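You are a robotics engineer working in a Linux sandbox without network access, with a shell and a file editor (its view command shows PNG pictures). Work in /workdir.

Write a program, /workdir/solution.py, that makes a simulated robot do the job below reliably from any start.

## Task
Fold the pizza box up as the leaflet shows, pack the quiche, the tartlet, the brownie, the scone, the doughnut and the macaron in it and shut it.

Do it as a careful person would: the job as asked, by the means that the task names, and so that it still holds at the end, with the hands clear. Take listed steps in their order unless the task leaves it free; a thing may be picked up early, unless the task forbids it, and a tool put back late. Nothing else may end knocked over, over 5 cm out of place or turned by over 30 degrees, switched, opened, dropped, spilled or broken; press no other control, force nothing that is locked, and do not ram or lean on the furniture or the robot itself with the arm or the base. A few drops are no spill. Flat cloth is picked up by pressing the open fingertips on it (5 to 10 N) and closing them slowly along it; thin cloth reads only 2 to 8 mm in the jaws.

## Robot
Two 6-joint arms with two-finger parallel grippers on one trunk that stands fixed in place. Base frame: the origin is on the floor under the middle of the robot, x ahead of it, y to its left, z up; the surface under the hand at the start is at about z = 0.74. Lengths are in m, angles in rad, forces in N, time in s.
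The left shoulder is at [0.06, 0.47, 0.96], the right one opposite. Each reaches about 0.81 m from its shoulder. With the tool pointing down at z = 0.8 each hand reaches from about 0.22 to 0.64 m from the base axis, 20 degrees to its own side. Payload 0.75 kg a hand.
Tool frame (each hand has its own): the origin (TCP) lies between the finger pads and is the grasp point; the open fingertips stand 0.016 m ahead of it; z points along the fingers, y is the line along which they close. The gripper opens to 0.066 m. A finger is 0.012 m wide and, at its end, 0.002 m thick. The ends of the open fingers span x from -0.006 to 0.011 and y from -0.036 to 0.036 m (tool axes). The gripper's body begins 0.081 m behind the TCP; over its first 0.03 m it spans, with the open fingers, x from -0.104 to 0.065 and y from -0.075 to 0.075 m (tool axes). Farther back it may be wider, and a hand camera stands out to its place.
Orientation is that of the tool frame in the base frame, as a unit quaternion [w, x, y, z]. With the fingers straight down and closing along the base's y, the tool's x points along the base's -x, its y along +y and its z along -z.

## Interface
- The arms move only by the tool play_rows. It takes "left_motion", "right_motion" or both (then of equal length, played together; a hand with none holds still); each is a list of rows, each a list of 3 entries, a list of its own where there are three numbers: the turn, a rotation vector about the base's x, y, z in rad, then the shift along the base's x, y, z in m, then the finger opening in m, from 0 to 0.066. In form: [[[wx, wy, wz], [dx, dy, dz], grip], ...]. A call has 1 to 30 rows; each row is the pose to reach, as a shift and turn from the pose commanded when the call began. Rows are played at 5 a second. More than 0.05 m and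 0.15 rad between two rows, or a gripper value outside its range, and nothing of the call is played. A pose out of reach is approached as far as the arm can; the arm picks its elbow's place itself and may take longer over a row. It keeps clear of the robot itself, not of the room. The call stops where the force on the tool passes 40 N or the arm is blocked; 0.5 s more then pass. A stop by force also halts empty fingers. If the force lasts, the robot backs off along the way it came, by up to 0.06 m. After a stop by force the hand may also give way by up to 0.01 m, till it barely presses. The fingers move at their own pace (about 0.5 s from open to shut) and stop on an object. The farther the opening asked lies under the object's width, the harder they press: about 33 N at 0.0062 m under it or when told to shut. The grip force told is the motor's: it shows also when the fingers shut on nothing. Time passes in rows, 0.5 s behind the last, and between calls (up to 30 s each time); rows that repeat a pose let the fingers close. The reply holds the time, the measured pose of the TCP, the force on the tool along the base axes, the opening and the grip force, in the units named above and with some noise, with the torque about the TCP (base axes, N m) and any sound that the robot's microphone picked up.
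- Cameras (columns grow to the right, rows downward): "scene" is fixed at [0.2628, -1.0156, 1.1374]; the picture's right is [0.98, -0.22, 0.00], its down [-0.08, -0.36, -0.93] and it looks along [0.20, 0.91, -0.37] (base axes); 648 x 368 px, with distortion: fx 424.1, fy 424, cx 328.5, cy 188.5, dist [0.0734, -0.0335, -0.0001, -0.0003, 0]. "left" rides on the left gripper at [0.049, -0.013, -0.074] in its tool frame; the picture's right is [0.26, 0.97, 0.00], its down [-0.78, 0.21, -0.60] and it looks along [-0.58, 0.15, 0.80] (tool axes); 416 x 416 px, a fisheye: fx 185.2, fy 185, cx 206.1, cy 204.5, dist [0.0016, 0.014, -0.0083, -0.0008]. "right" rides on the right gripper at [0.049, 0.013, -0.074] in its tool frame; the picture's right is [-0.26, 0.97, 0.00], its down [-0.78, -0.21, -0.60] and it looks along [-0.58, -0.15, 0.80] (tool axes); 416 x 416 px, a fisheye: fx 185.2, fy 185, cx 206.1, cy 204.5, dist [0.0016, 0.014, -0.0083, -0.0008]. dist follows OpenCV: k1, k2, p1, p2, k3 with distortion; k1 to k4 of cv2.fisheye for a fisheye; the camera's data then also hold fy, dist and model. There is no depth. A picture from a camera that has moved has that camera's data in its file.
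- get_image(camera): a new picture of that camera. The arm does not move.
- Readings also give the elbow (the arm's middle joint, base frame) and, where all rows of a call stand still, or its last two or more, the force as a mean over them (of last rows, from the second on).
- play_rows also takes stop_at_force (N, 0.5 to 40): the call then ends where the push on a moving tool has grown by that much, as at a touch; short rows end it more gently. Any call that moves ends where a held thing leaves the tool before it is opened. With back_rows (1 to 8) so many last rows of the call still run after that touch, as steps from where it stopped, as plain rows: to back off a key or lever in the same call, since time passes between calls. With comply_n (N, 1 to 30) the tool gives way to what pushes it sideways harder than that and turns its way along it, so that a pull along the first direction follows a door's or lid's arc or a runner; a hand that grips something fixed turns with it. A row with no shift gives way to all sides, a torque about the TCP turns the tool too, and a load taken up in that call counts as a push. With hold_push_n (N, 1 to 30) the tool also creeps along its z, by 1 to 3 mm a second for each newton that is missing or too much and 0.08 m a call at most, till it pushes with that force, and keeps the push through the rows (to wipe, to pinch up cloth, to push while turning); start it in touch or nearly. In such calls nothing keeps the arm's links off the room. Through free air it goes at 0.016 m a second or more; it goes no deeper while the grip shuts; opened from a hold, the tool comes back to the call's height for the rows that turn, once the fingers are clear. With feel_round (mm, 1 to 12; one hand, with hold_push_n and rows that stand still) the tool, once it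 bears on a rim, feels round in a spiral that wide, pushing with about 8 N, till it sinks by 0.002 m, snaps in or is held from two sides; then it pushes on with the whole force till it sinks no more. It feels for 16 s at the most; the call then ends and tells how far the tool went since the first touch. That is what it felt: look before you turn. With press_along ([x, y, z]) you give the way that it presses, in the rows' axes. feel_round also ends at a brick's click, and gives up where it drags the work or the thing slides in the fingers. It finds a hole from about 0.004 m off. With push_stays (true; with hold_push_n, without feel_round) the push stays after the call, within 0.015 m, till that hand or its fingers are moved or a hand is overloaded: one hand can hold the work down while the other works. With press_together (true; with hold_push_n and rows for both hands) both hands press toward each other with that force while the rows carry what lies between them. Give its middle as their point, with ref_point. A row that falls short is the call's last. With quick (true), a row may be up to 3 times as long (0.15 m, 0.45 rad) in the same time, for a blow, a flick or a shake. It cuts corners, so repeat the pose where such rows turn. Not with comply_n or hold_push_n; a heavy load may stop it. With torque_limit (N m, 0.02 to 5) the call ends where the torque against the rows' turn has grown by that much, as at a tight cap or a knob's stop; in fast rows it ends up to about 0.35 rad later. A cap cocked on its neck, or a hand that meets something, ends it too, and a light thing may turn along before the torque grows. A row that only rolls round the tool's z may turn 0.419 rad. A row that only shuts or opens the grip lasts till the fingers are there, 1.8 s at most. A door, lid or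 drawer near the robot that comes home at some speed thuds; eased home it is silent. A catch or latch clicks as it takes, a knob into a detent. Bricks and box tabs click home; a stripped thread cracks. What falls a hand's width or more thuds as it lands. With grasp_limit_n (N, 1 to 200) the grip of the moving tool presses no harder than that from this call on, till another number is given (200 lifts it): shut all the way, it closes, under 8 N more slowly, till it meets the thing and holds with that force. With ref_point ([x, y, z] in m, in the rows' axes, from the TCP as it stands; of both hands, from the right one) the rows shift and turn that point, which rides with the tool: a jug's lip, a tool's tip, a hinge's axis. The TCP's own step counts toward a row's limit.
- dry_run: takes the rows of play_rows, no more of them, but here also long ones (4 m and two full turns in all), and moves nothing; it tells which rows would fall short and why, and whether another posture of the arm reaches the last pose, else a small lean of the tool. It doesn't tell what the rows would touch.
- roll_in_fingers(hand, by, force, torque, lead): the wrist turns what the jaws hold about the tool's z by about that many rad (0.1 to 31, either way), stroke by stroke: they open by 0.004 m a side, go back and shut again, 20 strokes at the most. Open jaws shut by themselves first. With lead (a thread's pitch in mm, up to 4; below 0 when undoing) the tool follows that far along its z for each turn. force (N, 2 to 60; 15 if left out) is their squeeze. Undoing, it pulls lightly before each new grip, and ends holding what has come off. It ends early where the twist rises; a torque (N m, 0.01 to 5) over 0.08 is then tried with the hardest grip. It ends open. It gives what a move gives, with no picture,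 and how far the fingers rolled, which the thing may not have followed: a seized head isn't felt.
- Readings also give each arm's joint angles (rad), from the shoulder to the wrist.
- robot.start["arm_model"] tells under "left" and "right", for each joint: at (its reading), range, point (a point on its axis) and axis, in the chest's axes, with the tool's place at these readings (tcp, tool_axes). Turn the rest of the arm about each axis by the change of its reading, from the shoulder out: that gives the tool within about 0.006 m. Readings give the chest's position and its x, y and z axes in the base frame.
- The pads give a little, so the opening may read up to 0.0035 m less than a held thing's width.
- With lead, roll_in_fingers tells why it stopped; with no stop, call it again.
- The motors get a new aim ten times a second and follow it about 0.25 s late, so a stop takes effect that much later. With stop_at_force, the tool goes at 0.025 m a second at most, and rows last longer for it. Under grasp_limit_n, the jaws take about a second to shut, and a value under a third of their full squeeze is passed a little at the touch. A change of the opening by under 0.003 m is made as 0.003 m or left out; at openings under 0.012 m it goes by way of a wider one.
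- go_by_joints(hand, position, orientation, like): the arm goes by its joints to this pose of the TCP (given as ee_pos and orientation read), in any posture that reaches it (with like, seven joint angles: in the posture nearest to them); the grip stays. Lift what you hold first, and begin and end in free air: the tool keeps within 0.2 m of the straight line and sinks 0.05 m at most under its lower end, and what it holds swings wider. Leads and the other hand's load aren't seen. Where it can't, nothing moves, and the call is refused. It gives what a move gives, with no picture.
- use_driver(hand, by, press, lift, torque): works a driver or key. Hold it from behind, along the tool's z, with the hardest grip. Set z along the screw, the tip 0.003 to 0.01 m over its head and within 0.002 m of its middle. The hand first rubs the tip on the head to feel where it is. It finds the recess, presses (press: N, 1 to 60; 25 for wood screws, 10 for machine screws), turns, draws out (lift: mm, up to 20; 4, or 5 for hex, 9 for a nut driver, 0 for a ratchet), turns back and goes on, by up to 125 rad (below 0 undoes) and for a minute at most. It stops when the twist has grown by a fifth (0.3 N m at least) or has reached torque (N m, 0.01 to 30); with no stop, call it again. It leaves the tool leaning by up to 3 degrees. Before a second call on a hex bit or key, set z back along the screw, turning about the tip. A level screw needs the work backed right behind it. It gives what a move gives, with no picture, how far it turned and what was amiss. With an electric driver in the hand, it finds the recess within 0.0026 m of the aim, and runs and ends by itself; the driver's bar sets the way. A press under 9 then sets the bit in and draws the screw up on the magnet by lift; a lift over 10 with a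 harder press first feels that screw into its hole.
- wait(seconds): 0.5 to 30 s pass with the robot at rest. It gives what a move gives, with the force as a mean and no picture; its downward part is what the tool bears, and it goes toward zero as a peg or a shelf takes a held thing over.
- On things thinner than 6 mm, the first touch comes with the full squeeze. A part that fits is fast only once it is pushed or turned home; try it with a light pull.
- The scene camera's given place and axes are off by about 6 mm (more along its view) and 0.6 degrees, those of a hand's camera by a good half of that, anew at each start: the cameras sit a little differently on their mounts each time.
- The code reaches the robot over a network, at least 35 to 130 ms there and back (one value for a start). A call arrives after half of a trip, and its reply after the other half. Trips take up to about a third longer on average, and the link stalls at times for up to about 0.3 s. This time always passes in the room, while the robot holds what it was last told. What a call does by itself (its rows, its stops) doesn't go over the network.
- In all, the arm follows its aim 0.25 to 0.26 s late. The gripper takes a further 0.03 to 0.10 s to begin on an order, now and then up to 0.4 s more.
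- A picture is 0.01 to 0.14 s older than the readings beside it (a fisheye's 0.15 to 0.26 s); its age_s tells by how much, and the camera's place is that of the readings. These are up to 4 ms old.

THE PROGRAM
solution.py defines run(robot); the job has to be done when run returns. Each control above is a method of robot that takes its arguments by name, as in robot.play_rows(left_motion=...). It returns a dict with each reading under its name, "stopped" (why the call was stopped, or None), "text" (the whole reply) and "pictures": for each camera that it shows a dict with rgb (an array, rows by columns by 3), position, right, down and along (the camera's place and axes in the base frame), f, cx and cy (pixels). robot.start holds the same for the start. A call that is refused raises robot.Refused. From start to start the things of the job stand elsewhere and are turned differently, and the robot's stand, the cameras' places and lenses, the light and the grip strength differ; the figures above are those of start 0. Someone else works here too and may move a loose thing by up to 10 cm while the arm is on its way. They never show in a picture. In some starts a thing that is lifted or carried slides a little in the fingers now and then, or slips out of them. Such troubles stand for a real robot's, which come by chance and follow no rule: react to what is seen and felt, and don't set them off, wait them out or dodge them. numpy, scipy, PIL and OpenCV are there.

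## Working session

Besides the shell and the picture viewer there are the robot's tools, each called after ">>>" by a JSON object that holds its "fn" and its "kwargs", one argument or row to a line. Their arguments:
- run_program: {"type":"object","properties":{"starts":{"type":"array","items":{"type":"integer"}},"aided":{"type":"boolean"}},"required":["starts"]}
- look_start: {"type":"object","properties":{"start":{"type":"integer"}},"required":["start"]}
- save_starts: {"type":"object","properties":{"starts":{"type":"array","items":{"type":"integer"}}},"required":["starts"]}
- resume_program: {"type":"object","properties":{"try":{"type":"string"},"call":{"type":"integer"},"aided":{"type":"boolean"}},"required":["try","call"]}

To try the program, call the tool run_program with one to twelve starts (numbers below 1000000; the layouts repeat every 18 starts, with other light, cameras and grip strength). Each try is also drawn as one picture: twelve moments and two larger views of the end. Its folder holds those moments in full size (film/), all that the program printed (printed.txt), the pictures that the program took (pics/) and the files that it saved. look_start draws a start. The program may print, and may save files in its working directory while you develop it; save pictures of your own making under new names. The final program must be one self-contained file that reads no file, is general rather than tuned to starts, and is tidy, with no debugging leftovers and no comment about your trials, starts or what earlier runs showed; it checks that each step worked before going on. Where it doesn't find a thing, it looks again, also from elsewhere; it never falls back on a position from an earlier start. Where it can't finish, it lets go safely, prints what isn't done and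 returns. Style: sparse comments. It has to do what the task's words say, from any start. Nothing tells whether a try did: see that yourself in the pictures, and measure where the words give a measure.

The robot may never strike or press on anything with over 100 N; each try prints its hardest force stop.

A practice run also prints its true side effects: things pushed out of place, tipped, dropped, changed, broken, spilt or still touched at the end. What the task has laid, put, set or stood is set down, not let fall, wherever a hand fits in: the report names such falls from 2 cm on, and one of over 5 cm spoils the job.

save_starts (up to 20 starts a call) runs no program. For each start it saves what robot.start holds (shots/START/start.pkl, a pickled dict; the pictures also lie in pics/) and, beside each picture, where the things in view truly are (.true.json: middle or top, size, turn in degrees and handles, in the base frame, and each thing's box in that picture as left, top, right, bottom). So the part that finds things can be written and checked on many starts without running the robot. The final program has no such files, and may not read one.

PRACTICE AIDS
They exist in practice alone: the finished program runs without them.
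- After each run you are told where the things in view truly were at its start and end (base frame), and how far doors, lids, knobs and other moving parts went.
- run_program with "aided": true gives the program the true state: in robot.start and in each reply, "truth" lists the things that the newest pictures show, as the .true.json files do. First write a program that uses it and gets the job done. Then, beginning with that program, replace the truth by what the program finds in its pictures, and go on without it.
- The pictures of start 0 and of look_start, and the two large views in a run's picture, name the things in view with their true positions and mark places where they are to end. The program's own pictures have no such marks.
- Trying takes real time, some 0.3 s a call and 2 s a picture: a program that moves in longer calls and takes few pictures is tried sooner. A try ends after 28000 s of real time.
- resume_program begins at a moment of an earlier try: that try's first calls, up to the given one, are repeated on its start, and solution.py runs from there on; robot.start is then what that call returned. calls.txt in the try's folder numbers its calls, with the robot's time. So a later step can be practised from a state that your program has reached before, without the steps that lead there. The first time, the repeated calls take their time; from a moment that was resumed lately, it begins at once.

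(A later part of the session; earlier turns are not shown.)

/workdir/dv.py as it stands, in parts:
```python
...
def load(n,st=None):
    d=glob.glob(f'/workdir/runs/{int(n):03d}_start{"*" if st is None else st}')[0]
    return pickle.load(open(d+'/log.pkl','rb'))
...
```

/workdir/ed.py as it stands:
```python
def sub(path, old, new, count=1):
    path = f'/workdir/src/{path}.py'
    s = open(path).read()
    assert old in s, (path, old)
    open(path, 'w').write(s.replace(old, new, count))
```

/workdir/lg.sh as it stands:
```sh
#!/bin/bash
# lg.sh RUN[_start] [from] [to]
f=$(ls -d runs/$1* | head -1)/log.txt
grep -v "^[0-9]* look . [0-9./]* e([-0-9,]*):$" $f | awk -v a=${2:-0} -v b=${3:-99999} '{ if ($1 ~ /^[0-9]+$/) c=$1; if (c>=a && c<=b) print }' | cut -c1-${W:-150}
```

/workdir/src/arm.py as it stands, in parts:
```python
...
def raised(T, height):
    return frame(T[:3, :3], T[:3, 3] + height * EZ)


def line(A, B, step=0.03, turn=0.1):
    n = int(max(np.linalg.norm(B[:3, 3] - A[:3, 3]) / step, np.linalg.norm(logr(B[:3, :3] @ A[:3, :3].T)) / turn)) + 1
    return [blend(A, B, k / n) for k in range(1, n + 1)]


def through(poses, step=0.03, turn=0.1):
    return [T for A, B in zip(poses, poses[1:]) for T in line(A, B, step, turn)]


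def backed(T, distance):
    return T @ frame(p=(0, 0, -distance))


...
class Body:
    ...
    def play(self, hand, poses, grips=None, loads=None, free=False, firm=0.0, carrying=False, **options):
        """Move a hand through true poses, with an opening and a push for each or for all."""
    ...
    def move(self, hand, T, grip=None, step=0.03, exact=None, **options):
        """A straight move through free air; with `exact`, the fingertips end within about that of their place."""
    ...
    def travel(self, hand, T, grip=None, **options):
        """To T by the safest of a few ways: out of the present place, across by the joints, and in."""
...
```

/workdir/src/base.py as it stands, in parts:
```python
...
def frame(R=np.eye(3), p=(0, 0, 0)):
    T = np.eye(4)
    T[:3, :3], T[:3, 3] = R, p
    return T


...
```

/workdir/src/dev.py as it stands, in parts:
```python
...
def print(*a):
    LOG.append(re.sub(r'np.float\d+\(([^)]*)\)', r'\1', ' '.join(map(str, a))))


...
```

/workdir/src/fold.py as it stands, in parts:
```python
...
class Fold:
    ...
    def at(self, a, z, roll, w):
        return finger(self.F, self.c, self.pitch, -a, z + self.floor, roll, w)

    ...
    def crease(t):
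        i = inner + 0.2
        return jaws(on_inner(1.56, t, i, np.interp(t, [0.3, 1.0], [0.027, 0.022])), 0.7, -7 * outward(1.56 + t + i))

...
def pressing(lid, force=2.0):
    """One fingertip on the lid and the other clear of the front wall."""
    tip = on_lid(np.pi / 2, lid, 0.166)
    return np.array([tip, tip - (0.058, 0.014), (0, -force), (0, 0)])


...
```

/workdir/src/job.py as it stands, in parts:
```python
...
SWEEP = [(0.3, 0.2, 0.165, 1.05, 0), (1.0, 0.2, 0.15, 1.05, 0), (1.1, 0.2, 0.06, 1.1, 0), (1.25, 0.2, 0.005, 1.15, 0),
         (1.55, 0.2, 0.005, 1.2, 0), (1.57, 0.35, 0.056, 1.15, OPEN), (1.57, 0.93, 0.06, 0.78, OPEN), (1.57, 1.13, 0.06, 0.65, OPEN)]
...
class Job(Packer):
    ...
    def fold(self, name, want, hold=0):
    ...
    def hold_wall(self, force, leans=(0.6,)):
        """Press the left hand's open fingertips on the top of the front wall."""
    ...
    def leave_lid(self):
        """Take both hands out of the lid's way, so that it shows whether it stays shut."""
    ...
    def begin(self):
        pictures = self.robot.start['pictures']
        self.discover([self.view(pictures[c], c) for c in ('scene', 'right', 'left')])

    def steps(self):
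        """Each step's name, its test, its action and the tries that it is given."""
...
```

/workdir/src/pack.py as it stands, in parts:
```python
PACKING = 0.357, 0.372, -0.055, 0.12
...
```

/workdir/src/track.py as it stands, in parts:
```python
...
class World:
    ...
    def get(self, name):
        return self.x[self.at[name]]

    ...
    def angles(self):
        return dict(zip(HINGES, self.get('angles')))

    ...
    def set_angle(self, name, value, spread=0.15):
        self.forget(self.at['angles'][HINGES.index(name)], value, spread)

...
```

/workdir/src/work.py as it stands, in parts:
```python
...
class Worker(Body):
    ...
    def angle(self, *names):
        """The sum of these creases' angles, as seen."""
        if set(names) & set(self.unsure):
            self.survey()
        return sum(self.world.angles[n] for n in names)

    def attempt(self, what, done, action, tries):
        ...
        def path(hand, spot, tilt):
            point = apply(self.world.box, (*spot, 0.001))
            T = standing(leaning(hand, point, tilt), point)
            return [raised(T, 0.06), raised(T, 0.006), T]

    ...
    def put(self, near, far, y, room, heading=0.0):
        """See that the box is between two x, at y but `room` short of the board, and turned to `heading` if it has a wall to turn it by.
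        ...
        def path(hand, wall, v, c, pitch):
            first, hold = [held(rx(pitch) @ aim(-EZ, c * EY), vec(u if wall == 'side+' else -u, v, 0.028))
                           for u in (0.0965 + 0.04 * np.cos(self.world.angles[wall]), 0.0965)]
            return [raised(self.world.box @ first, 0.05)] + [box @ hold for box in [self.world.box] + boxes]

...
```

```bash
cd /workdir; for d in runs/110* runs/113* runs/121*; do echo -n "$(basename $d) "; awk '/== shutting/{exit} {if (match($0,/ flap=-?[0-9]+/)) {f=substr($0,RSTART+6,RLENGTH-6)} if ($0~/== folding the (wing-|wing\+|back wall)|== packing the quiche/ && $5!=l) {printf "%s ",f; l=$5}} END{printf "| %s | ",f}' $d/log.txt; grep -m1 'on lid' $d/log.txt | sed 's/ r(.*//; s/ box([^)]*)//; s/ be.=[0-9]*//g; s/ w[+-]=[0-9]*//g' | cut -c1-100; done; W=200 ./lg.sh 121_start53 724 803 | grep -v '^  doubts\|chose'
```

```text
110_start10 55 55 58 56 | 56 | 711 on lid: lid=72 l(1,1,-1) w52 g0 F(4,-5,-0)
110_start11 53 53 53 53 | 53 | 761 on lid: lid=71 l(-0,-0,1) w53 g0 F(-2,4,0)
110_start13 56 56 56 56 | 56 | 723 on lid: lid=72 l(2,1,-0) w53 g0 F(3,-4,-0)
110_start15 56 56 57 57 | 57 | 699 on lid: lid=71 l(1,-1,0) w52 g0 F(3,-5,-1)
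110_start16 56 56 54 56 | 56 | 807 on lid: lid=71 l(2,0,0) w52 g0 F(-2,4,0)
110_start4 56 56 54 54 | 54 | 766 on lid: lid=72 l(-0,3,-3) w53 g0 F(-1,2,-1)
113_start18 54 54 54 54 | 54 | 764 on lid: lid=71 l(1,-0,1) w52 g0 F(-2,4,0)
113_start20 59 59 56 59 | 59 | 815 on lid: lid=71 l(2,0,1) w53 g0 F(3,-2,-0)
113_start30 55 55 56 56 | 56 | 723 on lid: lid=72 l(-1,-1,-2) w51 g0 F(-0,2,2)
113_start35 58 58 | 60 | 121_start23 54 54 54 54 | 54 | 694 on lid: lid=71 l(2,-1,-1) w52 g0 F(3,-4,-1)
121_start24 55 55 55 55 | 55 | 702 on lid: lid=70 l(0,0,2) w53 g0 F(-0,1,0)
121_start26 57 57 55 55 | 55 | 799 on lid: lid=71 l(1,-1,1) w53 g0 F(-3,4,0)
121_start27 56 56 56 56 | 56 | 784 on lid: lid=70 l(-1,-0,1) w52 g0 F(-3,3,0)
121_start32 50 50 47 44 | 44 | 788 on lid: back=86 lid=76 flap=17 l(7,7,-1) w66 g4 F(2,8,6)
121_start53 53 53 53 53 | 53 | 751 on lid: lid=71 l(-0,-1,-1) w53 g0 F(3,-4,1)
724 look l 0.87/236 e(1,0,-1) [top~83 !] [inner~105 !]:
724 see macaron 1.00 (330,-11,743) e(2,1) z754 tilt0
724 == shutting the lid:
727 look l 0.94/285 e(1,-1,-1) [inner~104 !]:
731 on wall: l(0,-0,-0) w66 g0 F(2,-1,13)
736 lid 17 11: lid=3 r(1,0,1) w0 g23 F(1,-1,-2)
737 lid 57 11: lid=11 r(1,-0,3) w0 g24 F(0,-1,-2)
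738 lid 63 11: back=64 lid=10 r(2,-2,-2) w0 g23 F(-3,-3,0)
739 lid 72 11: back=72 lid=4 r(1,-3,-2) w0 g24 F(-2,-4,2)
740 lid 89 11: back=90 r(2,-0,0) w0 g23 F(-2,-5,2)
741 lid 90 20: be+=92 lid=18 r(-0,-1,0) w66 g0 F(1,-3,-1)
742 lid 90 53: lid=48 r(1,-2,1) w66 g0 F(-2,-5,-0)
744 lid 90 65: lid=58 box(369,-49,741,0,t0) r(1,4,4) w66 g0 F(-2,-2,4)
  lid edges 28 29
751 on lid: lid=71 l(-0,-1,-1) w53 g0 F(3,-4,1) r(1,4,3) w66 g0 F(-1,-1,0)
752 step (w47): be+=90 flap=68 l(1,2,-1) w47 g1 F(2,-2,1)
753 step (w41): flap=89 l(1,0,-1) w42 g2 F(4,0,0)
754 step (w35): back=89 lid=73 flap=111 l(0,-2,3) w36 g2 F(2,2,0)
755 look l 0.91/199 e(-6,4,-1) [top~81 !] [inner~108 !]:
756 step (w34): lid=76 flap=102 l(-1,-3,1) w33 g1 F(1,3,1)
757 step (w34): lid=80 flap=99 l(-0,-1,1) w33 g1 F(1,2,2)
758 step (w30): be-=91 back=87 lid=82 flap=91 l(1,-0,2) w30 g2 F(-1,5,2)
759 step (w60): be-=89 box(367,-45,741,0,t0) l(-2,-2,-1) w60 g0 F(-2,2,1)
760 look l 0.74/153 e(1,-2,-1) [top~68 !] [inner~120 !] [flap~92 lead 9]: lid=84
761 step (w60): flap=88 l(-2,2,-4) w60 g1 F(-0,-1,2)
762 step (w60): flap=85 l(-2,1,1) w59 g0 F(-3,4,13)
  shapes (169, 84.0, 89.0, 85.0) (130, 69.0, 51.0, 69.0)
777 look l 0.77/369 e(2,2,-1) [top~69 !] [inner~119 !]: lid=94
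777 == shutting the lid:
780 look l 0.93/361 e(0,1,-1) [top~69 !] [inner~119 !]:
  lid edges 80 80
783 step (w60): l(-1,4,-4) w60 g0 F(0,-1,0)
784 step (w60): l(-1,4,1) w59 g0 F(-1,4,12)
  shapes (180, 88.0, 94.0, 85.0) (137, 83.0, 42.0, 66.0)
799 look l 0.83/373 e(-1,-2,-0) [top~73 !] [inner~117 !]:
LEFT []
```

```bash
cd /workdir; python3 t42.py 121 flap | cut -c1-150; for d in runs/110* runs/113* runs/121*; do echo "$(basename $d) "; awk '/ == /{on=($0~/back wall/)} on&&/gripped|lifted|\[back~/' $d/log.txt | sed 's/ \[\(fe\|be\|inner\|top\|w\)[^]]*\]//g; s/ box([^)]*)//; s/ F(.*//; s/look . [0-9./]* //' | tr '\n' ';' | cut -c1-330; echo; done
```

```text
## 121_start23
391 flap c/d1a16 4:3/d-2a18 22:22/d-1a19 40:41/d-1a19 57:60/d1a19 =27
422 flap 60:60/d2a24 92:95/d6a23 100:105/d7a23 =54
## 121_start24
420 flap c/d1a14>3 4:4/d-3a18>4 22:23/d-3a19 40:42/d-2a19 57:61/d-1a19 =28
451 flap 63:60/d2a24 94:101/d9a23 100:105/d8a23 =55
## 121_start26
461 flap c/d1a17 4:3/d-2a21>3 22:22/d-1a21 40:40/d-1a21 57:59/d0a21 =26
493 flap 59:58/d2a24 90:104/d10a24 100:111/d10a24 =57
## 121_start27
417 flap c/d-1a17 4:4/d-3a18 22:22/d-2a22>4 40:42/d-1a23 57:61/d0a23 =27
448 flap 61:61/d1a25 92:103/d9a25 100:108/d6a25 =56
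## 121_start32
467 flap c/d3a13 4:4/d-2a14 22:22/d-2a15 40:41/d-2a15 57:61/d-1a16 =28
498 flap 61:64/d5a22 93:99/d7a23 100:94/d6a19>4 =50
## 121_start53
455 flap c/d1a16 4:4/d-2a17 22:22/d-1a19 40:42/d-1a20 57:61/d0a19 =28
487 flap 61:58/d3a22 93:97/d8a22 100:102/d6a22 =53
110_start10 
598 gripped: flap=58 r(0,-0,1) w2 g32;599 lifted: r(1,0,3) w2 g15;602 e(-2,-1,-0) [back~10 lead 64] [lid~4 lead 63]: flap=56;

110_start11 
619 gripped: r(0,-0,-1) w13 g0;620 lifted: r(0,-1,-1) w2 g14;623 e(8,1,-0) [back~10 lead 69] [lid~3 lead 68]:;

110_start13 
613 gripped: r(-1,1,-0) w2 g20;614 lifted: r(1,0,1) w2 g12;617 e(7,-3,-0) [back~13 lead 40] [lid~1 lead 38]:;

110_start15 
587 gripped: r(-1,1,-1) w2 g20;588 lifted: r(2,1,2) w2 g12;591 e(3,-1,0) [back~10 lead 59] [lid~3 lead 63]:;

110_start16 
689 gripped: r(1,-0,-1) w11 g0;690 lifted: flap=56 r(1,0,2) w2 g14;693 e(3,3,0) [back~11 lead 70] [lid~4 lead 68]:;

110_start4 
653 gripped: r(0,1,-0) w13 g0;654 lifted: r(2,-0,1) w2 g15;657 e(4,1,1) [back~10 lead 46] [lid~4 lead 49]:;

113_start18 
644 gripped: flap=56 r(3,-1,1) w2 g27;645 lifted: flap=54 r(1,-0,5) w2 g11;648 e(1,-2,-1) [back~12 lead 61] [lid~2 lead 60]:;

113_start20 
697 gripped: r(-0,0,-1) w4 g0;698 lifted: flap=59 r(1,1,-0) w2 g15;701 e(10,-2,-1) [back~12 lead 60] [lid~3 lead 60]:;

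113_start30 
597 gripped: r(1,0,1) w13 g0;598 lifted: r(1,-0,0) w2 g14;601 e(3,-5,-0) [back~12 lead 34] [lid~3 lead 33]:;

113_start35 

121_start23 
574 gripped: r(2,-0,-0) w8 g0;575 lifted: r(1,0,2) w2 g13;578 e(10,-9,-1) [back~12 lead 45] [lid~2 lead 45]:;

121_start24 
582 gripped: r(4,2,2) w10 g0;583 lifted: flap=57 r(3,-0,1) w2 g17;586 e(4,3,-0) [back~11 lead 54] [lid~3 lead 58]: flap=55;

121_start26 
688 gripped: r(-1,1,-1) w2 g15;689 lifted: r(-1,2,-1) w2 g13;692 e(1,-5,-0) [back~8 lead 61] [lid~8 lead 64 !]:;

121_start27 
633 gripped: r(-2,0,-1) w10 g0;634 lifted: r(1,0,0) w2 g14;637 e(-0,5,1) [back~2 lead 48] [lid~12 lead 54 !]: lid=-2;652 gripped: r(-1,1,-1) w13 g0;653 lifted: r(1,1,0) w2 g14;656 e(-1,6,0) [back~4 lead -1] [lid~10 lead -1 !]:;671 gripped: r(0,-0,-1) w14 g0;672 lifted: r(-1,-0,1) w2 g14;675 e(-0,6,1) [back~12 lead -1] [lid~3 lea

121_start32 
633 gripped: r(1,-0,-1) w10 g0;634 lifted: flap=44 r(1,-0,1) w2 g14;637 e(4,-8,1) [back~3 lead -1] [lid~10 lead -1 !]:;651 gripped: r(0,1,-0) w14 g0;652 lifted: r(-1,0,1) w2 g13;655 e(4,-7,0) [back~6 lead 61] [lid~9 lead 64 !]:;668 gripped: r(1,1,2) w13 g0;669 lifted: r(-2,-1,1) w2 g14;672 e(3,-6,-0) [back~9 lead 56] [lid~6 lead

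121_start53 
638 gripped: r(-1,1,-0) w2 g6;639 lifted: r(1,0,1) w2 g14;642 e(2,-2,-1) [back~11 lead 63] [lid~3 lead 63]:;
```

```bash
cd /workdir; grep -n "def fit_shapes" -A42 src/track.py; python3 - <<'E'
import pickle,glob
d='/workdir/runs/121_start32'
log=pickle.load(open(d+'/log.pkl','rb'))
for i,e in enumerate(log):
    if 795<i<845 and e[0]=='get_image':
        t={k['name'][10:]:k.get('now') for k in e[2]['truth'] if k['name'][10:] in('back wall','lid','lid flap')}
        print(i,e[1],t)
E
```

```text
356:    def fit_shapes(self, views, names, shapes, odds):
357-        """Fit creases from each shape (their angles and spreads) and keep the likeliest; tells how well."""
358-        x, P, fits = self.x, self.P, []
359-        for angles, spreads in shapes:
360-            self.x, self.P = x.copy(), P.copy()
361-            for name, angle, spread in zip(names, angles, spreads):
362-                self.set_angle(name, angle, spread)
363-            for view in views:
364-                self.see(view, 25)
365-            score = sum(self.likeness(v, self.frames()) for v in views)
366-            fits.append((score + odds(*[self.angles[n] for n in names]), self.x, self.P))
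367-        _, self.x, self.P = max(fits, key=lambda k: k[0])
368-        self.leads = {'shapes': [(round(k[0]), *np.degrees(k[1][self.at['angles'][[HINGES.index(n) for n in names]]]).round()) for k in sorted(fits, key=lambda k: -k[0])]}  #dev
369-        return np.mean([self.agreement(v) for v in views])
370-
371-    def pull(self, view, seems):
372-        """Share out between the box and the camera that the box seems to be at `seems`."""
373-        local = vec((.1, .1, 0), (-.1, .1, 0), (.1, -.2, 0), (-.1, -.2, 0)).repeat(2, 0)
374-        grad, spread = np.tile(np.eye(3)[:2], (4, 1)), self.P.copy()
375-        seen = apply(inv(self.camera(view)) @ frame(rz(seems[2]), (*seems[:2], TABLE)), local)
376-
377-        def measure(_):
378-            C, points = self.camera(view), apply(self.box, local)
379-            H = self.camera_rows(view, C, points, grad)
380-            H[:, self.at['box']] = np.c_[grad[:, :2], np.cross(points - self.box[:3, 3], grad)[:, 2]]
381-            return ((apply(C, seen) - points) * grad).sum(1), H, 0.006, 1.0
382-
383-        self.update(measure, 2)
384-        self.P = spread
385-
386-    def locate(self, views, span):
387-        """Find the box roughly from its brown outline, within `span` of where it was."""
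388-        x, y, yaw = self.get('box')
389-
390-        def outline(eye, turn):
391-            return [shape - (x, y) for shape in self.shadows(eye, TABLE, turn)]
392-
393-        clues = [(brownness(v, self.camera(v), TABLE), partial(outline, self.camera(v)[:3, 3])) for v in views]
394-        turns = yaw + np.arange(-span, span + 1e-6, 0.01) * 4
395-        return match(clues, turns, (x, y), span)
396-
397-    def likeness(self, view, frames, slack=1.5):
398-        """How well the picture bears out the edges that it would show with the panels so."""
797 {'camera': 'left'} {'lid flap': 18.0, 'back wall': 87.8, 'lid': 84.7}
805 {'camera': 'scene'} {'back wall': 82.3, 'lid': 61.6, 'lid flap': 28.1}
808 {'camera': 'right'} {'lid': 61.6, 'lid flap': 28.1, 'back wall': 82.3}
811 {'camera': 'left'} {'lid flap': 28.1, 'lid': 61.6}
817 {'camera': 'left'} {'lid flap': 28.1, 'lid': 61.6}
837 {'camera': 'scene'} {'lid flap': 39.8, 'lid': 45.7, 'back wall': 16.3}
840 {'camera': 'right'} {'lid flap': 39.8, 'lid': 45.7, 'back wall': 16.3}
843 {'camera': 'left'} {'lid flap': 39.8, 'lid': 45.7}
```

```bash
cd /workdir; python3 - <<'E'
import sys; sys.path.insert(0,'/workdir')
from ed import sub
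sub('job', """        first = back - 0.15, lid, 0.178, np.interp(back + lid, [0.35, 0.65], [0.88, 1.05]), 0
        stages = [first] + [stage for stage in SWEEP if stage[0] + stage[1] > back + lid or stage[2] < 0.1]
""", """        if back + lid < 1.3:
            first = back - 0.15, lid, 0.178, np.interp(back + lid, [0.35, 0.65], [0.88, 1.05]), 0
            stages = [first] + [stage for stage in SWEEP if stage[0] + stage[1] > back + lid or stage[2] < 0.1]
        else:
            first = np.clip(back - 0.4, 0.3, 0.9), 0.2, 0.005, 0.95, 0
            stages = [first] + SWEEP[3:]
""")
sub('job', """        self.travel('right', raised(at(*how, first, 0.07)[0], 0.03), 0.0)
        self.move('right', at(*how, first, 0.037)[0], exact=0.003)
        self.move('right', at(*how, first)[0])
""", """        T = at(*how, first)[0]
        far, near = [at(*how, first, out)[0] if back + lid < 1.3 else backed(T, out - 0.02) for out in (0.07, 0.037)]
        self.travel('right', raised(far, 0.03), 0.0)
        self.move('right', near, exact=0.003)
        self.move('right', T)
""")
sub('job', """                T = self.arm['left'].goal
                self.play('left', [raised(T, 0.003)] + line(T, frame(p=(0, 0.06, 0.06)) @ T), free=True)
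""", """                T = self.arm['left'].goal
                self.play('left', [raised(T, 0.003)] + line(T, frame(p=(0, 0.06, 0.06)) @ T), free=True)
""")
sub('job', "self.world.set_angle('lid', 1.05, 0.08)", "self.world.set_angle('lid', max(1.05, back + lid - 1.5), 0.08)")
sub('job', """        self.move('left', raised(self.arm['left'].goal, 0.04))
        self.move('left', *at(pressing(self.world.angles['lid'] - 0.15))[:2])
""", """        T, w, _ = at(pressing(self.world.angles['lid'] - 0.15))
        self.play('left', through([self.arm['left'].goal, raised(self.arm['left'].goal, 0.06), raised(T, 0.025), T]), w, free=True)
""")
sub('job', """            self.put(*PACKING)
            self.hold_wall(12)
        try:""", """            self.put(*PACKING)
            if self.angle('back', 'lid') < 2.6:
                self.hold_wall(12)
        try:""")
sub('job', "lambda: self.angle('back') > 0.12", "lambda: self.angle('back', 'lid') > 0.14")
sub('job', """        self.fold(name, 1.75)
""", """        self.fold(name, 1.8 + 0.15 * self.touch_ups[name])
        self.touch_ups[name] += self.angle(name) > 0.7
""")
sub('job', "crease('flap', 0.75, self.flap),", "('folding the flap', lambda: self.angle('flap') > 0.94 - 0.05 * self.touch_ups['flap'], partial(self.flap, 'flap'), 16),")
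sub('job', "for back, lid in product((0.3, 0.65, 1.0), (0, 0.3, 0.6, 0.9))]", "for back, lid in product((0.3, 0.65, 1.0), (0, 0.3, 0.6, 0.9))]\nLID_SHAPES += [((1.35, lid, flap), (0.12, 0.15, 0.15)) for lid, flap in product((0.75, 1.1), (0.55, 1.05))]")
E
cat src/pack.py
```

```text
PACKING = 0.357, 0.372, -0.055, 0.12
PLACES = {name: vec(u, v) for name, (v, u) in zip(PASTRIES, product((-0.058, -0.005, 0.049), (0.036, -0.036)))}
CARRY = TABLE + 0.073


def grasp(point, heading, tilt):
    """The tool round a pastry that stands at `point`, with its fingers pointing down and toward `heading`."""
    out = rz(heading) @ EX
    R = aim(out * np.sin(tilt) - EZ * np.cos(tilt), -out)
    return held(R, point + 0.0115 * EZ, vec(0.003, 0, 0.011))


def carried(T, point):
    return raised(T, CARRY - point[2])


class Packer(Worker):
    """Finding the pastries and setting them in the box with the left hand."""

    def floor(self, point):
        for T, shape, z in ((self.world.box, PANELS['base'][3], TABLE + CARD), (self.board, BOARD, BOARD_TOP)):
            if beyond(apply(inv(T), [point]), shape)[0] < 0:
                return z
        return TABLE

    def sight(self, view, name, near, span):
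        """Note where a pastry stands, if this picture shows it within `span` of `near`."""
        self.food.pop(name, None)
        for span in (span, 0.0):
            score, near, turn = find_pastry(view, self.world.camera(view), name, vec(*near[:2], self.floor(near)), span,
                                            [point for point, _ in self.food.values()])
        spotted(self, name, (score, near, turn))  #dev
        if score > 0.7:
            self.food[name] = near, turn
        return name in self.food

    def find_food(self, names):
        """Look at the board, the box and the table round them, till these pastries are found."""
        board, box = self.board[:3, 3], self.world.box[:3, 3]
        points = [board, box, (board + box) / 2] + [board + 0.13 * rz(a) @ EX for a in (0, 1.57, 3.14)]
        self.park('right')
        for point in points:
            for _, T in self.vantages(['left'], point, 0.21, 0.2)[:1]:
                self.travel('left', T, OPEN)
                view = self.calibrate(self.picture('left'))
                if point is board:
                    self.board = find_board(self.world, [view])
                if point is box:
                    self.study(view)
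                names = [name for name in names if not self.sight(view, name, point, 0.12)]
                self.obstruct()
            if not names:
                return
        raise Trouble('not found: ' + ', '.join(names))

    def in_box(self, name):
        return apply(inv(self.world.box), self.food[name][0])[:2]

    def packed(self, name):
        if name not in self.food:
            self.find_food([n for n in PASTRIES if n not in self.food])
        self.obstruct()
        spot = self.in_box(name)
        if name != self.unsettled and np.linalg.norm(spot - self.place_for(name)) < 0.015 and np.abs(spot).max() < 0.07:
            self.placed[name] = vec(*spot, CARD / 2)
        return name in self.placed

    def place_for(self, name):
        """The pastry's place in the box, or the nearest that is free."""
        places = np.array(list(product(np.linspace(-0.036, 0.036, 13), np.linspace(-0.062, 0.052, 39))))
        costs = np.linalg.norm(places - PLACES[name], axis=1)
        for other in set(self.food) - {name}:
            apart = np.linalg.norm((places - self.in_box(other)) * (0.85, 1), axis=1)
            costs += 20 * (PASTRIES[name][0] + PASTRIES[other][0] + 0.003 - apart).clip(0)
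        return places[costs.argmin()]

    def pack(self, name):
        arm, wide = self.arm['left'], 2 * PASTRIES[name][0] + 0.009

        def place():
            return apply(self.world.box, (*self.place_for(name), CARD / 2))

        def setting(hand, spin, tilt):
            T = grasp(place(), self.world.get('box')[2] - np.pi / 2 + spin, tilt)
            return [carried(T, place()), raised(T, 0.025), raised(T, 0.001)]

        def taking(hand, heading, tilt):
            point, turn = self.food[name]
            T = grasp(point, heading + wrap(4 * (turn - heading)) / 4 * (name == 'brownie'), tilt)
            return [carried(T, point), raised(T, 0.025), T]

        self.put(*PACKING)
        self.park('right')
        self.obstruct(name)
        tilts = np.arange(0, 0.76, 0.075)
        to = self.choose(product(['left'], (0, 0.15, 0.3), tilts), setting, lambda hand, spin, tilt: spin + 0.3 * tilt, width=wide, tips=0)
        out = np.arctan2(*(self.food[name][0] - SHOULDER['left'])[1::-1])
        how = self.choose(product(['left'], out + np.arange(-1.2, 1.21, 0.3), tilts), taking,
                          lambda hand, heading, tilt: 0.3 * abs(heading - out) + 8 * (tilt - to[2])**2, tips=0)
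        self.travel('left', taking(*how)[0], OPEN)
        point = self.food[name][0]
        if not self.sight(self.calibrate(self.picture('left')), name, point, 0.0) or np.linalg.norm(self.food[name][0] - point) > 0.025:
            raise Trouble('it has moved')
        (above, _, T), point = taking(*how), self.food.pop(name)[0]
        self.move('left', above)
        self.move('left', T, step=0.015, exact=0.002)
        self.play('left', [T] * 9, 0.0, grasp_limit_n=3.5)
        tell(self, 'gripped', 'left')  #dev
        try:
            self.unsettled = name
            self.carry(line(T, above, 0.012) + line(above, setting(*to)[0], 0.025))
            self.look('left')
            self.set_down(*setting(*to)[::2])
            self.unsettled = None
        except Trouble:
            for _ in range(3):
                with suppress(Trouble):
                    if arm.grip == 0:
                        self.set_down(above, T)
            raise
        view = self.picture('left')
        self.study(view)
        self.sight(view, name, place(), 0.03)

    def carry(self, poses):
        if self.arm['left'].width > 0.03:
            self.play('left', poses, free=True, carrying=True)
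        if self.arm['left'].width <= 0.03:
            raise Trouble('it has slipped from the fingers')

    def set_down(self, above, T):
        arm = self.arm['left']
        self.carry(through([arm.goal, raised(arm.goal, above[2, 3] - arm.goal[2, 3]), above], 0.02))
        self.carry(line(above, T, 0.012) + [T])
        tell(self, 'set', 'left')  #dev
        self.play('left', [T] * 4 + line(T, raised(above, 0.02), 0.015), min(OPEN, arm.width + 0.009), free=True)
```

```bash
cd /workdir; python3 - <<'E'
import sys; sys.path.insert(0,'/workdir')
from ed import sub
sub('job', """            self.put(*PACKING)
            if self.angle('back', 'lid') < 2.6:
""", """            if self.angle('back', 'lid') < 1.6:
                self.put(*PACKING)
            if self.angle('back', 'lid') < 2.6:
""")
E
cat > src/x10.py <<'E'


def job(robot):
    B = begin(robot, Job)
    if robot.count == 797:
        B.leave_lid()
    print('DONE', B.attempt(*B.steps()[-1]))
E
./mk.py x10 121_start32@759 121_start32@797 | cut -c1-80
```

```text
/workdir/runs/121_start32 759 ['clock']
/workdir/runs/121_start32 797 ['clock']
```

>>> {"fn": "resume_program", "kwargs": {
  "try": "121_start32",
  "call": 797,
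  "aided": true
}}

```text
start 32: the program ran to its end; ended at 1726 s after 243 calls; force stops 0; side effects: none; picture: runs/122_start32/film.png
truly, at the start (base frame, m): pizza box middle [0.448, -0.256, 0.741], turned 166.0 degrees; quiche middle [0.541, 0.11, 0.759], turned 98.0 degrees; pizza box inside top [0.448, -0.258, 0.743], turned 166.0 degrees; tartlet middle [0.529, 0.192, 0.759], turned 98.0 degrees; brownie middle [0.459, 0.099, 0.76], turned 98.0 degrees; scone middle [0.448, 0.18, 0.763], turned 98.0 degrees; doughnut middle [0.378, 0.087, 0.761], turned 98.0 degrees; macaron middle [0.367, 0.168, 0.761], turned 98.0 degrees; pizza box right front ear middle [0.36, -0.103, 0.741], turned to -0.0 degrees (shut 90.0, open 0.0); pizza box right side middle [0.33, -0.227, 0.741], turned to 0.0 degrees (shut 90.0, open 0.0); pizza box front wall middle [0.478, -0.133, 0.741], turned to -0.0 degrees (shut 90.0, open 0.0); pizza box wall top middle [0.485, -0.106, 0.741], turned to -0.0 degrees (shut 90.0, open 0.0); pizza box inner wall middle [0.492, -0.078, 0.741], turned to 0.0 degrees (shut 90.0, open 0.0); pizza box right back ear middle [0.3, -0.35, 0.741], turned to 0.0 degrees (shut 90.0, open 0.0); pizza box back wall middle [0.418, -0.379, 0.741], turned to -0.0 degrees (shut 90.0, open 0.0); pizza box left front ear middle [0.596, -0.161, 0.741], turned to -0.0 degrees (shut 90.0, open 0.0)
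truly, at the end (base frame, m): pizza box middle [0.369, -0.062, 0.741], turned 178.0 degrees; quiche middle [0.408, -0.129, 0.752], turned 93.0 degrees; pizza box inside top [0.369, -0.063, 0.743], turned 178.0 degrees; tartlet middle [0.332, -0.121, 0.752], turned 53.0 degrees; brownie middle [0.41, -0.074, 0.753], turned 95.0 degrees; scone middle [0.334, -0.068, 0.756], turned 76.0 degrees; doughnut middle [0.411, -0.019, 0.754], turned 53.0 degrees; macaron middle [0.337, -0.016, 0.754], turned 49.0 degrees; pizza box lid flap middle [0.373, 0.019, 0.892], turned to 15.4 degrees (shut 90.0, open 0.0); pizza box wall top middle [0.373, 0.037, 0.792], turned to 90.3 degrees (shut 90.0, open 0.0); pizza box lid middle [0.368, -0.085, 0.839], turned to 66.5 degrees (shut 90.0, open 0.0); pizza box front wall middle [0.374, 0.04, 0.767], turned to 89.4 degrees (shut 90.0, open 0.0); pizza box inner wall middle [0.373, 0.033, 0.767], turned to 88.9 degrees (shut 90.0, open 0.0); pizza box right lid wing middle [0.278, -0.068, 0.824], turned to 91.5 degrees (shut 90.0, open 0.0); pizza box right front ear middle [0.306, 0.04, 0.767], turned to 89.6 degrees (shut 90.0, open 0.0); pastry board middle [0.454, 0.14, 0.745], turned 98.0 degrees
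truly, parts that move: pizza box right front ear turns from 90 (shut) to 0 (open) degrees: -0 at the start, -8.9 to 172 on the way, 89.6 at the end; pizza box right side turns from 90 (shut) to 0 (open) degrees: 0 at the start, 0 to 138.9 on the way, 89.2 at the end; pizza box front wall turns from 90 (shut) to 0 (open) degrees: -0 at the start, -0 to 91.3 on the way, 89.4 at the end; pizza box wall top turns from 90 (shut) to 0 (open) degrees: -0 at the start, -0.3 to 98.3 on the way, 90.3 at the end; pizza box inner wall turns from 90 (shut) to 0 (open) degrees: 0 at the start, 0 to 109.5 on the way, 88.9 at the end; pizza box right back ear turns from 90 (shut) to 0 (open) degrees: 0 at the start, -8.8 to 172 on the way, 89.1 at the end; pizza box back wall turns from 90 (shut) to 0 (open) degrees: -0 at the start, -2.3 to 90.5 on the way, 83.8 at the end; pizza box left front ear turns from 90 (shut) to 0 (open) degrees: -0 at the start, -4.9 to 172 on the way, 89.6 at the end
1040 calls, cpu 65
  doubts {'front ear-': (85, 85), 'side-': (90, 90)}
shutting the lid: the flap is outside
  shapes (162, 90.0, 60.0, 16.0) (128, 81.0, 69.0, -33.0)
DONE False
```

>>> {"fn": "resume_program", "kwargs": {
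  "try": "121_start32",
  "call": 759,
  "aided": true
}}

```text
start 32: the program ran to its end; ended at 1311 s after 54 calls; force stops 0; side effects: none; picture: runs/123_start32/film.png
truly, at the start (base frame, m): pizza box middle [0.448, -0.256, 0.741], turned 166.0 degrees; quiche middle [0.541, 0.11, 0.759], turned 98.0 degrees; pizza box inside top [0.448, -0.258, 0.743], turned 166.0 degrees; tartlet middle [0.529, 0.192, 0.759], turned 98.0 degrees; brownie middle [0.459, 0.099, 0.76], turned 98.0 degrees; scone middle [0.448, 0.18, 0.763], turned 98.0 degrees; doughnut middle [0.378, 0.087, 0.761], turned 98.0 degrees; macaron middle [0.367, 0.168, 0.761], turned 98.0 degrees; pizza box right front ear middle [0.36, -0.103, 0.741], turned to -0.0 degrees (shut 90.0, open 0.0); pizza box right side middle [0.33, -0.227, 0.741], turned to 0.0 degrees (shut 90.0, open 0.0); pizza box front wall middle [0.478, -0.133, 0.741], turned to -0.0 degrees (shut 90.0, open 0.0); pizza box wall top middle [0.485, -0.106, 0.741], turned to -0.0 degrees (shut 90.0, open 0.0); pizza box inner wall middle [0.492, -0.078, 0.741], turned to 0.0 degrees (shut 90.0, open 0.0); pizza box right back ear middle [0.3, -0.35, 0.741], turned to 0.0 degrees (shut 90.0, open 0.0); pizza box back wall middle [0.418, -0.379, 0.741], turned to -0.0 degrees (shut 90.0, open 0.0); pizza box left front ear middle [0.596, -0.161, 0.741], turned to -0.0 degrees (shut 90.0, open 0.0)
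truly, at the end (base frame, m): pizza box middle [0.365, -0.073, 0.741], turned 177.0 degrees; pizza box wall top middle [0.37, 0.026, 0.792], turned to 90.5 degrees (shut 90.0, open 0.0); pizza box lid middle [0.365, -0.08, 0.788], turned to 94.3 degrees (shut 90.0, open 0.0); pizza box right back ear middle [0.292, -0.168, 0.767], turned to 89.4 degrees (shut 90.0, open 0.0); pizza box right front ear middle [0.302, 0.029, 0.767], turned to 89.6 degrees (shut 90.0, open 0.0); pizza box front wall middle [0.37, 0.029, 0.767], turned to 89.4 degrees (shut 90.0, open 0.0); pizza box back wall middle [0.361, -0.175, 0.767], turned to 87.6 degrees (shut 90.0, open 0.0); pizza box inner wall middle [0.369, 0.022, 0.767], turned to 88.7 degrees (shut 90.0, open 0.0); pizza box right lid wing middle [0.274, -0.073, 0.768], turned to 93.8 degrees (shut 90.0, open 0.0); pizza box right side middle [0.269, -0.068, 0.767], turned to 89.6 degrees (shut 90.0, open 0.0); pastry board middle [0.454, 0.139, 0.745], turned 98.0 degrees; pizza box left side middle [0.462, -0.077, 0.767], turned to 89.6 degrees (shut 90.0, open 0.0); leaflet middle [0.73, -0.272, 0.873], turned -103.0 degrees
truly, parts that move: pizza box right front ear turns from 90 (shut) to 0 (open) degrees: -0 at the start, -8.9 to 172 on the way, 89.6 at the end; pizza box right side turns from 90 (shut) to 0 (open) degrees: 0 at the start, 0 to 138.9 on the way, 89.6 at the end; pizza box front wall turns from 90 (shut) to 0 (open) degrees: -0 at the start, -0 to 91.3 on the way, 89.4 at the end; pizza box wall top turns from 90 (shut) to 0 (open) degrees: -0 at the start, -0.3 to 98.3 on the way, 90.5 at the end; pizza box inner wall turns from 90 (shut) to 0 (open) degrees: 0 at the start, 0 to 109.5 on the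 way, 88.7 at the end; pizza box right back ear turns from 90 (shut) to 0 (open) degrees: 0 at the start, -8.8 to 172 on the way, 89.4 at the end; pizza box back wall turns from 90 (shut) to 0 (open) degrees: -0 at the start, -2.3 to 90.5 on the way, 87.6 at the end; pizza box left front ear turns from 90 (shut) to 0 (open) degrees: -0 at the start, -4.9 to 172 on the way, 89.6 at the end
813 calls, cpu 11
  lid edges 30 30
  shapes (215, 88.0, 89.0, 85.0) (136, 82.0, 46.0, 60.0)
DONE True
```

```bash
cd /workdir; for r in 122 123; do W=170 ./lg.sh $r | grep -v '^  doubts\|chose' | sed 's/ \[\(fe\|be\|inner\|top\)[^]]*\]//g'; done
```

```text
  shapes (142, 96.0, 49.0, 27.0) (137, 96.0, 48.0, -8.0)
811 look l 0.80/218 e(10,2,-1) [lid~49 !]: fe-=90 w-=92 front=89 top=91 inner=89 lid=62 flap=28 box(359,-92,741,-1,t0)
811 == shutting the lid:
817 look l 0.78/212 e(9,1,-1) [lid~48 !]: w+=87
  touch -3
822 on wall: s+=89 s-=89 l(-2,1,0) w66 g0 F(-1,3,14)
827 lid 72 11: be+=88 be-=88 back=67 lid=50 r(1,-0,0) w0 g0 F(-2,-2,2)
828 lid 89 11: back=84 r(2,-1,2) w0 g0 F(-2,-2,2)
829 lid 90 20: back=78 lid=54 r(-1,-2,-1) w66 g0 F(2,-2,-2)
830 lid 90 53: be+=90 back=90 r(3,-2,0) w66 g1 F(-1,-3,-0)
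832 lid 90 65: back=85 lid=65 box(359,-83,741,-1,t0) r(2,2,3) w66 g0 F(-1,-1,-0)
835 look l 0.88/223 e(5,-2,-0):
  lid edges 0 0
837 on lid: lid=76 flap=35 l(-1,0,1) w55 g0 F(-3,4,0) r(2,3,4) w66 g0 F(0,-1,-2)
838 step (w51): lid=78 flap=38 l(-2,2,-3) w52 g0 F(3,-2,0)
839 step (w44): lid=80 flap=44 l(-3,-0,-0) w44 g0 F(2,-3,-0)
840 step (w35): back=87 lid=83 flap=40 l(-4,-4,2) w35 g0 F(2,-2,-0)
841 look l 0.46/181 0.46/183 0.42/204 e(2,-4,-0) [back~94 !] [lid~77 !] [flap~106 !]:
842 step (w34): lid=85 l(-5,-6,3) w35 g0 F(1,0,3)
843 step (w34): back=90 lid=86 l(-2,-3,1) w35 g0 F(0,0,1)
844 step (w30): flap=35 l(3,-1,1) w29 g0 F(-2,3,1)
845 step (w60): back=88 lid=84 l(-2,3,-3) w60 g0 F(-0,3,1)
846 look l 0.68/65 e(3,-2,-1) [flap~44 lead 22 !]:
shutting the lid: the flap is outside
  shapes (165, 92.0, 51.0, 34.0) (145, 93.0, 49.0, 2.0)
860 look l 0.81/271 e(8,3,-1) [lid~51 !]: lid=60
860 == shutting the lid:
866 look l 0.80/206 e(6,1,-1) [lid~52 !]:
872 on wall: l(-1,1,-0) w66 g0 F(-0,-0,13)
877 lid 72 11: be+=88 back=65 lid=51 r(-1,-0,2) w0 g0 F(-2,-2,2)
878 lid 89 11: back=82 lid=55 r(0,-1,1) w0 g0 F(-2,-3,4)
879 lid 90 20: back=80 lid=57 r(4,-1,6) w65 g0 F(2,-3,4)
880 lid 90 53: be+=90 back=90 lid=55 r(3,-0,8) w66 g0 F(-5,-8,11)
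882 lid 90 65: box(362,-77,741,-1,t0) r(5,4,12) w65 g0 F(-3,-6,16)
885 look l 0.92/252 e(3,-1,-0):
  lid edges 22 22
887 on lid: lid=70 flap=40 l(1,1,1) w55 g0 F(-3,5,0) r(5,5,12) w65 g0 F(-1,-4,10)
888 step (w50): lid=75 flap=43 l(-2,-1,-5) w49 g0 F(2,-3,0)
889 step (w43): lid=79 l(-3,-3,-2) w43 g0 F(2,-3,0)
890 step (w35): flap=40 l(-6,-7,2) w34 g0 F(3,-2,-1)
891 look l 0.64/258 e(3,-0,-0) [flap~106 !]:
892 step (w34): lid=83 l(-3,-4,1) w34 g0 F(-0,-0,2)
893 step (w34): lid=86 l(-2,-3,2) w34 g0 F(-0,-1,2)
894 step (w30): flap=38 l(3,-0,4) w31 g0 F(-2,3,2)
895 step (w60): lid=82 l(-1,-1,-4) w59 g0 F(-2,3,1)
896 look l 0.70/78 e(2,-1,-1) [flap~42 lead 19]:
shutting the lid: the flap is outside
  shapes (204, 90.0, 52.0, 36.0) (172, 91.0, 51.0, 7.0)
910 look l 0.79/420 e(5,2,-1) [lid~52 !]: lid=60
910 == shutting the lid:
917 look l 0.77/220 e(5,1,-1) [lid~52 !]:
923 on wall: l(-1,1,-0) w66 g0 F(-2,3,15)
928 lid 72 11: be+=88 back=68 lid=52 r(-1,0,0) w0 g0 F(-2,-2,0)
929 lid 89 11: back=86 r(1,-1,1) w0 g0 F(-2,-3,2)
930 lid 90 20: back=79 lid=54 r(-0,-1,1) w66 g0 F(2,-1,-3)
931 lid 90 53: back=90 r(1,-2,1) w66 g0 F(-1,-2,-0)
933 lid 90 65: back=84 lid=67 box(362,-68,741,-1,t0) r(1,1,2) w66 g0 F(0,-1,-1)
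936 look l 0.91/384 e(3,1,-1):
  lid edges 89 94
940 on lid: back=86 lid=77 flap=-4 box(365,-69,741,-2,t0) l(4,5,0) w54 g3 F(4,0,2) r(2,1,2) w66 g0 F(0,-5,0)
941 step (w50): flap=17 box(366,-72,741,-2,t0) l(3,7,-4) w51 g6 F(2,7,3)
942 step (w43): flap=31 box(369,-76,742,-1,t1) l(5,6,-1) w47 g22 F(2,12,5)
943 step (w35): lid=80 flap=38 box(374,-80,750,-1,t5) l(10,5,4) w38 g18 F(2,16,6)
944 look l 0.82/253 e(-5,1,0) [back~97 !] [lid~66 !] [flap~91 !]:
945 step (w34): lid=89 box(382,-88,763,-1,t12) l(12,8,1) w38 g18 F(-1,25,10)
946 step (w34): box(382,-91,755,-1,t8) l(12,9,-2) w38 g19 F(-2,27,10)
947 step (w30): flap=21 l(11,11,-3) w38 g31 F(-3,28,6)
948 step (w60): lid=84 flap=-11 box(368,-74,741,-2,t0) l(-1,-0,-2) w60 g2 F(-2,4,2)
949 look l 0.57/59 0.39/117 0.42/181 e(2,-4,1) [back~96 !] [lid~75 !] [flap~11 lead 0 !]:
shutting the lid: the flap is outside
  shapes (162, 94.0, 55.0, 14.0) (157, 92.0, 58.0, -34.0)
963 look l 0.84/229 e(2,2,-1) [lid~55 !] [flap~14 !]: lid=66 flap=7
963 == shutting the lid:
968 lid 72 11: back=84 r(-1,0,1) w0 g0 F(-1,0,1)
969 lid 89 11: r(-0,-1,1) w0 g0 F(-2,-1,2)
970 lid 90 20: back=82 lid=61 r(-2,-1,0) w66 g0 F(1,-0,-2)
971 lid 90 53: box(368,-66,741,-2,t0) r(2,0,1) w66 g0 F(-1,-2,-1)
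973 lid 90 65: back=84 lid=67 r(1,-0,2) w66 g0 F(1,-1,-0)
976 look l 0.87/229 e(-0,-1,-1) [flap~14 !]:
  lid edges 0 0
979 on lid: back=86 lid=76 flap=13 l(-0,-0,-2) w56 g0 F(-3,5,1) r(2,1,4) w66 g0 F(-0,-0,-1)
980 step (w52): lid=80 l(-1,-1,-3) w53 g0 F(3,-3,-1)
981 step (w45): lid=82 l(-5,-3,-1) w44 g0 F(1,-3,-1)
982 step (w35): l(-5,-5,3) w34 g0 F(2,-2,-1)
983 look l 0.55/223 0.57/235 0.56/240 e(1,-5,-1) [back~94 !] [lid~76 !] [flap~106 !]:
984 step (w34): lid=86 l(-3,-5,2) w34 g0 F(-0,-0,2)
985 step (w34): back=89 lid=88 l(-1,-1,3) w34 g0 F(0,-0,2)
986 step (w30): l(2,-3,3) w31 g0 F(-2,2,1)
987 step (w60): l(0,1,-3) w59 g0 F(-2,3,1)
988 look l 0.75/71 e(2,-6,-1) [back~94 !] [flap~17 lead 6]:
shutting the lid: the flap is outside
  shapes (155, 94.0, 56.0, 19.0) (151, 91.0, 58.0, -31.0)
1002 look l 0.83/228 e(2,1,-1) [w-~85 !] [lid~56 !] [flap~19 !]: lid=66
1002 == shutting the lid:
1007 lid 72 11: back=84 r(-1,-0,-0) w0 g0 F(-1,-1,2)
1008 lid 89 11: r(1,-0,0) w0 g0 F(-2,-2,2)
1009 lid 90 20: back=81 lid=60 r(-1,1,1) w66 g0 F(2,-0,-2)
1010 lid 90 53: box(369,-61,741,-2,t0) r(1,-1,1) w66 g0 F(-1,-1,-2)
1012 lid 90 65: back=85 lid=71 r(1,2,0) w66 g0 F(-3,-2,1)
1015 look l 0.85/318 e(0,-2,-1) [w-~85 !]:
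  lid edges 56 57
1017 on lid: lid=76 flap=15 l(-0,-1,-0) w56 g0 F(-2,3,-0) r(1,2,0) w66 g0 F(-2,-0,0)
1018 step (w52): lid=80 l(-4,0,-2) w53 g0 F(3,-3,-1)
1019 step (w45): back=87 lid=83 l(-6,-4,-2) w44 g0 F(2,-2,-1)
1020 step (w35): l(-5,-4,4) w35 g0 F(2,-3,0)
1021 look l 0.60/240 0.59/239 0.59/247 e(1,-5,-1) [w-~85 !] [back~94 !] [lid~76 !] [flap~106 !]:
1022 step (w34): lid=86 l(-4,-2,-0) w35 g0 F(0,-1,1)
1023 step (w34): back=88 lid=89 l(-2,-2,2) w35 g0 F(-0,-1,1)
1024 step (w30): l(3,0,3) w29 g0 F(-2,2,1)
1025 step (w60): lid=87 l(-2,3,-4) w60 g0 F(-2,2,2)
1026 look l 0.71/70 e(2,-2,-0) [w-~85 !] [flap~21 lead 10 !]:
shutting the lid: the flap is outside
  shapes (162, 90.0, 60.0, 16.0) (128, 81.0, 69.0, -33.0)
1040 look l 0.81/216 e(1,2,-2) [w-~85 !] [lid~60 !]: lid=66
DONE False
759 == shutting the lid: s+=89 s-=89 fe+=90 fe-=90 be-=88 front=89 top=91 inner=89 box(362,-80,741,-1,t0)
762 look l 0.91/303 e(2,-2,-1):
766 on wall: l(-0,-0,-1) w66 g0 F(2,-3,12)
772 lid 17 11: w-=94 lid=2 flap=43 r(-1,-4,-1) w0 g16 F(2,-1,-2)
773 lid 57 11: lid=10 r(-1,-0,3) w0 g16 F(-1,-2,-2)
774 lid 63 11: w+=85 back=62 r(0,-3,-1) w0 g16 F(-3,-2,1)
775 lid 72 11: be+=91 back=70 lid=3 r(2,-2,-1) w0 g16 F(-1,-3,1)
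776 lid 89 11: be-=89 back=87 r(4,-1,-1) w0 g16 F(-1,-3,2)
777 lid 90 20: back=90 lid=16 r(1,-2,-0) w66 g0 F(2,-3,-2)
778 lid 90 53: lid=49 r(1,-0,1) w66 g0 F(-0,-4,-0)
780 lid 90 65: w+=87 lid=59 box(360,-75,741,-2,t0) r(0,3,3) w66 g0 F(-1,-2,1)
783 look l 0.90/246 e(3,-3,0):
  lid edges 30 30
787 on lid: lid=71 flap=51 l(1,1,-1) w53 g0 F(1,-1,-2) r(2,4,4) w66 g0 F(-1,-1,0)
788 step (w48): lid=73 flap=59 l(-2,-0,-3) w50 g0 F(2,-3,0)
789 step (w42): flap=84 l(-2,0,-2) w43 g2 F(2,0,-0)
790 step (w35): flap=108 l(-1,-1,1) w35 g2 F(1,3,0)
791 look l 0.95/225 e(2,-4,-0):
792 step (w34): back=88 lid=78 flap=111 box(363,-74,741,-2,t0) l(-1,-1,1) w35 g2 F(0,5,2)
793 step (w34): lid=82 l(-1,-1,0) w35 g1 F(-1,3,2)
794 step (w30): flap=104 l(5,-1,5) w31 g3 F(-2,6,2)
795 step (w60): lid=85 flap=91 l(-1,-1,-2) w60 g0 F(-2,3,1)
796 look l 0.79/152 e(2,-2,-0) [flap~95 lead 9]:
797 step (w60): be+=89 flap=88 l(-5,1,-6) w60 g0 F(-0,-0,3)
798 step (w60): flap=85 l(-5,0,-0) w59 g0 F(-2,4,13)
  shapes (215, 88.0, 89.0, 85.0) (136, 82.0, 46.0, 60.0)
813 look l 0.83/384 e(6,2,-1) [lid~89 !]: lid=94
DONE True
```

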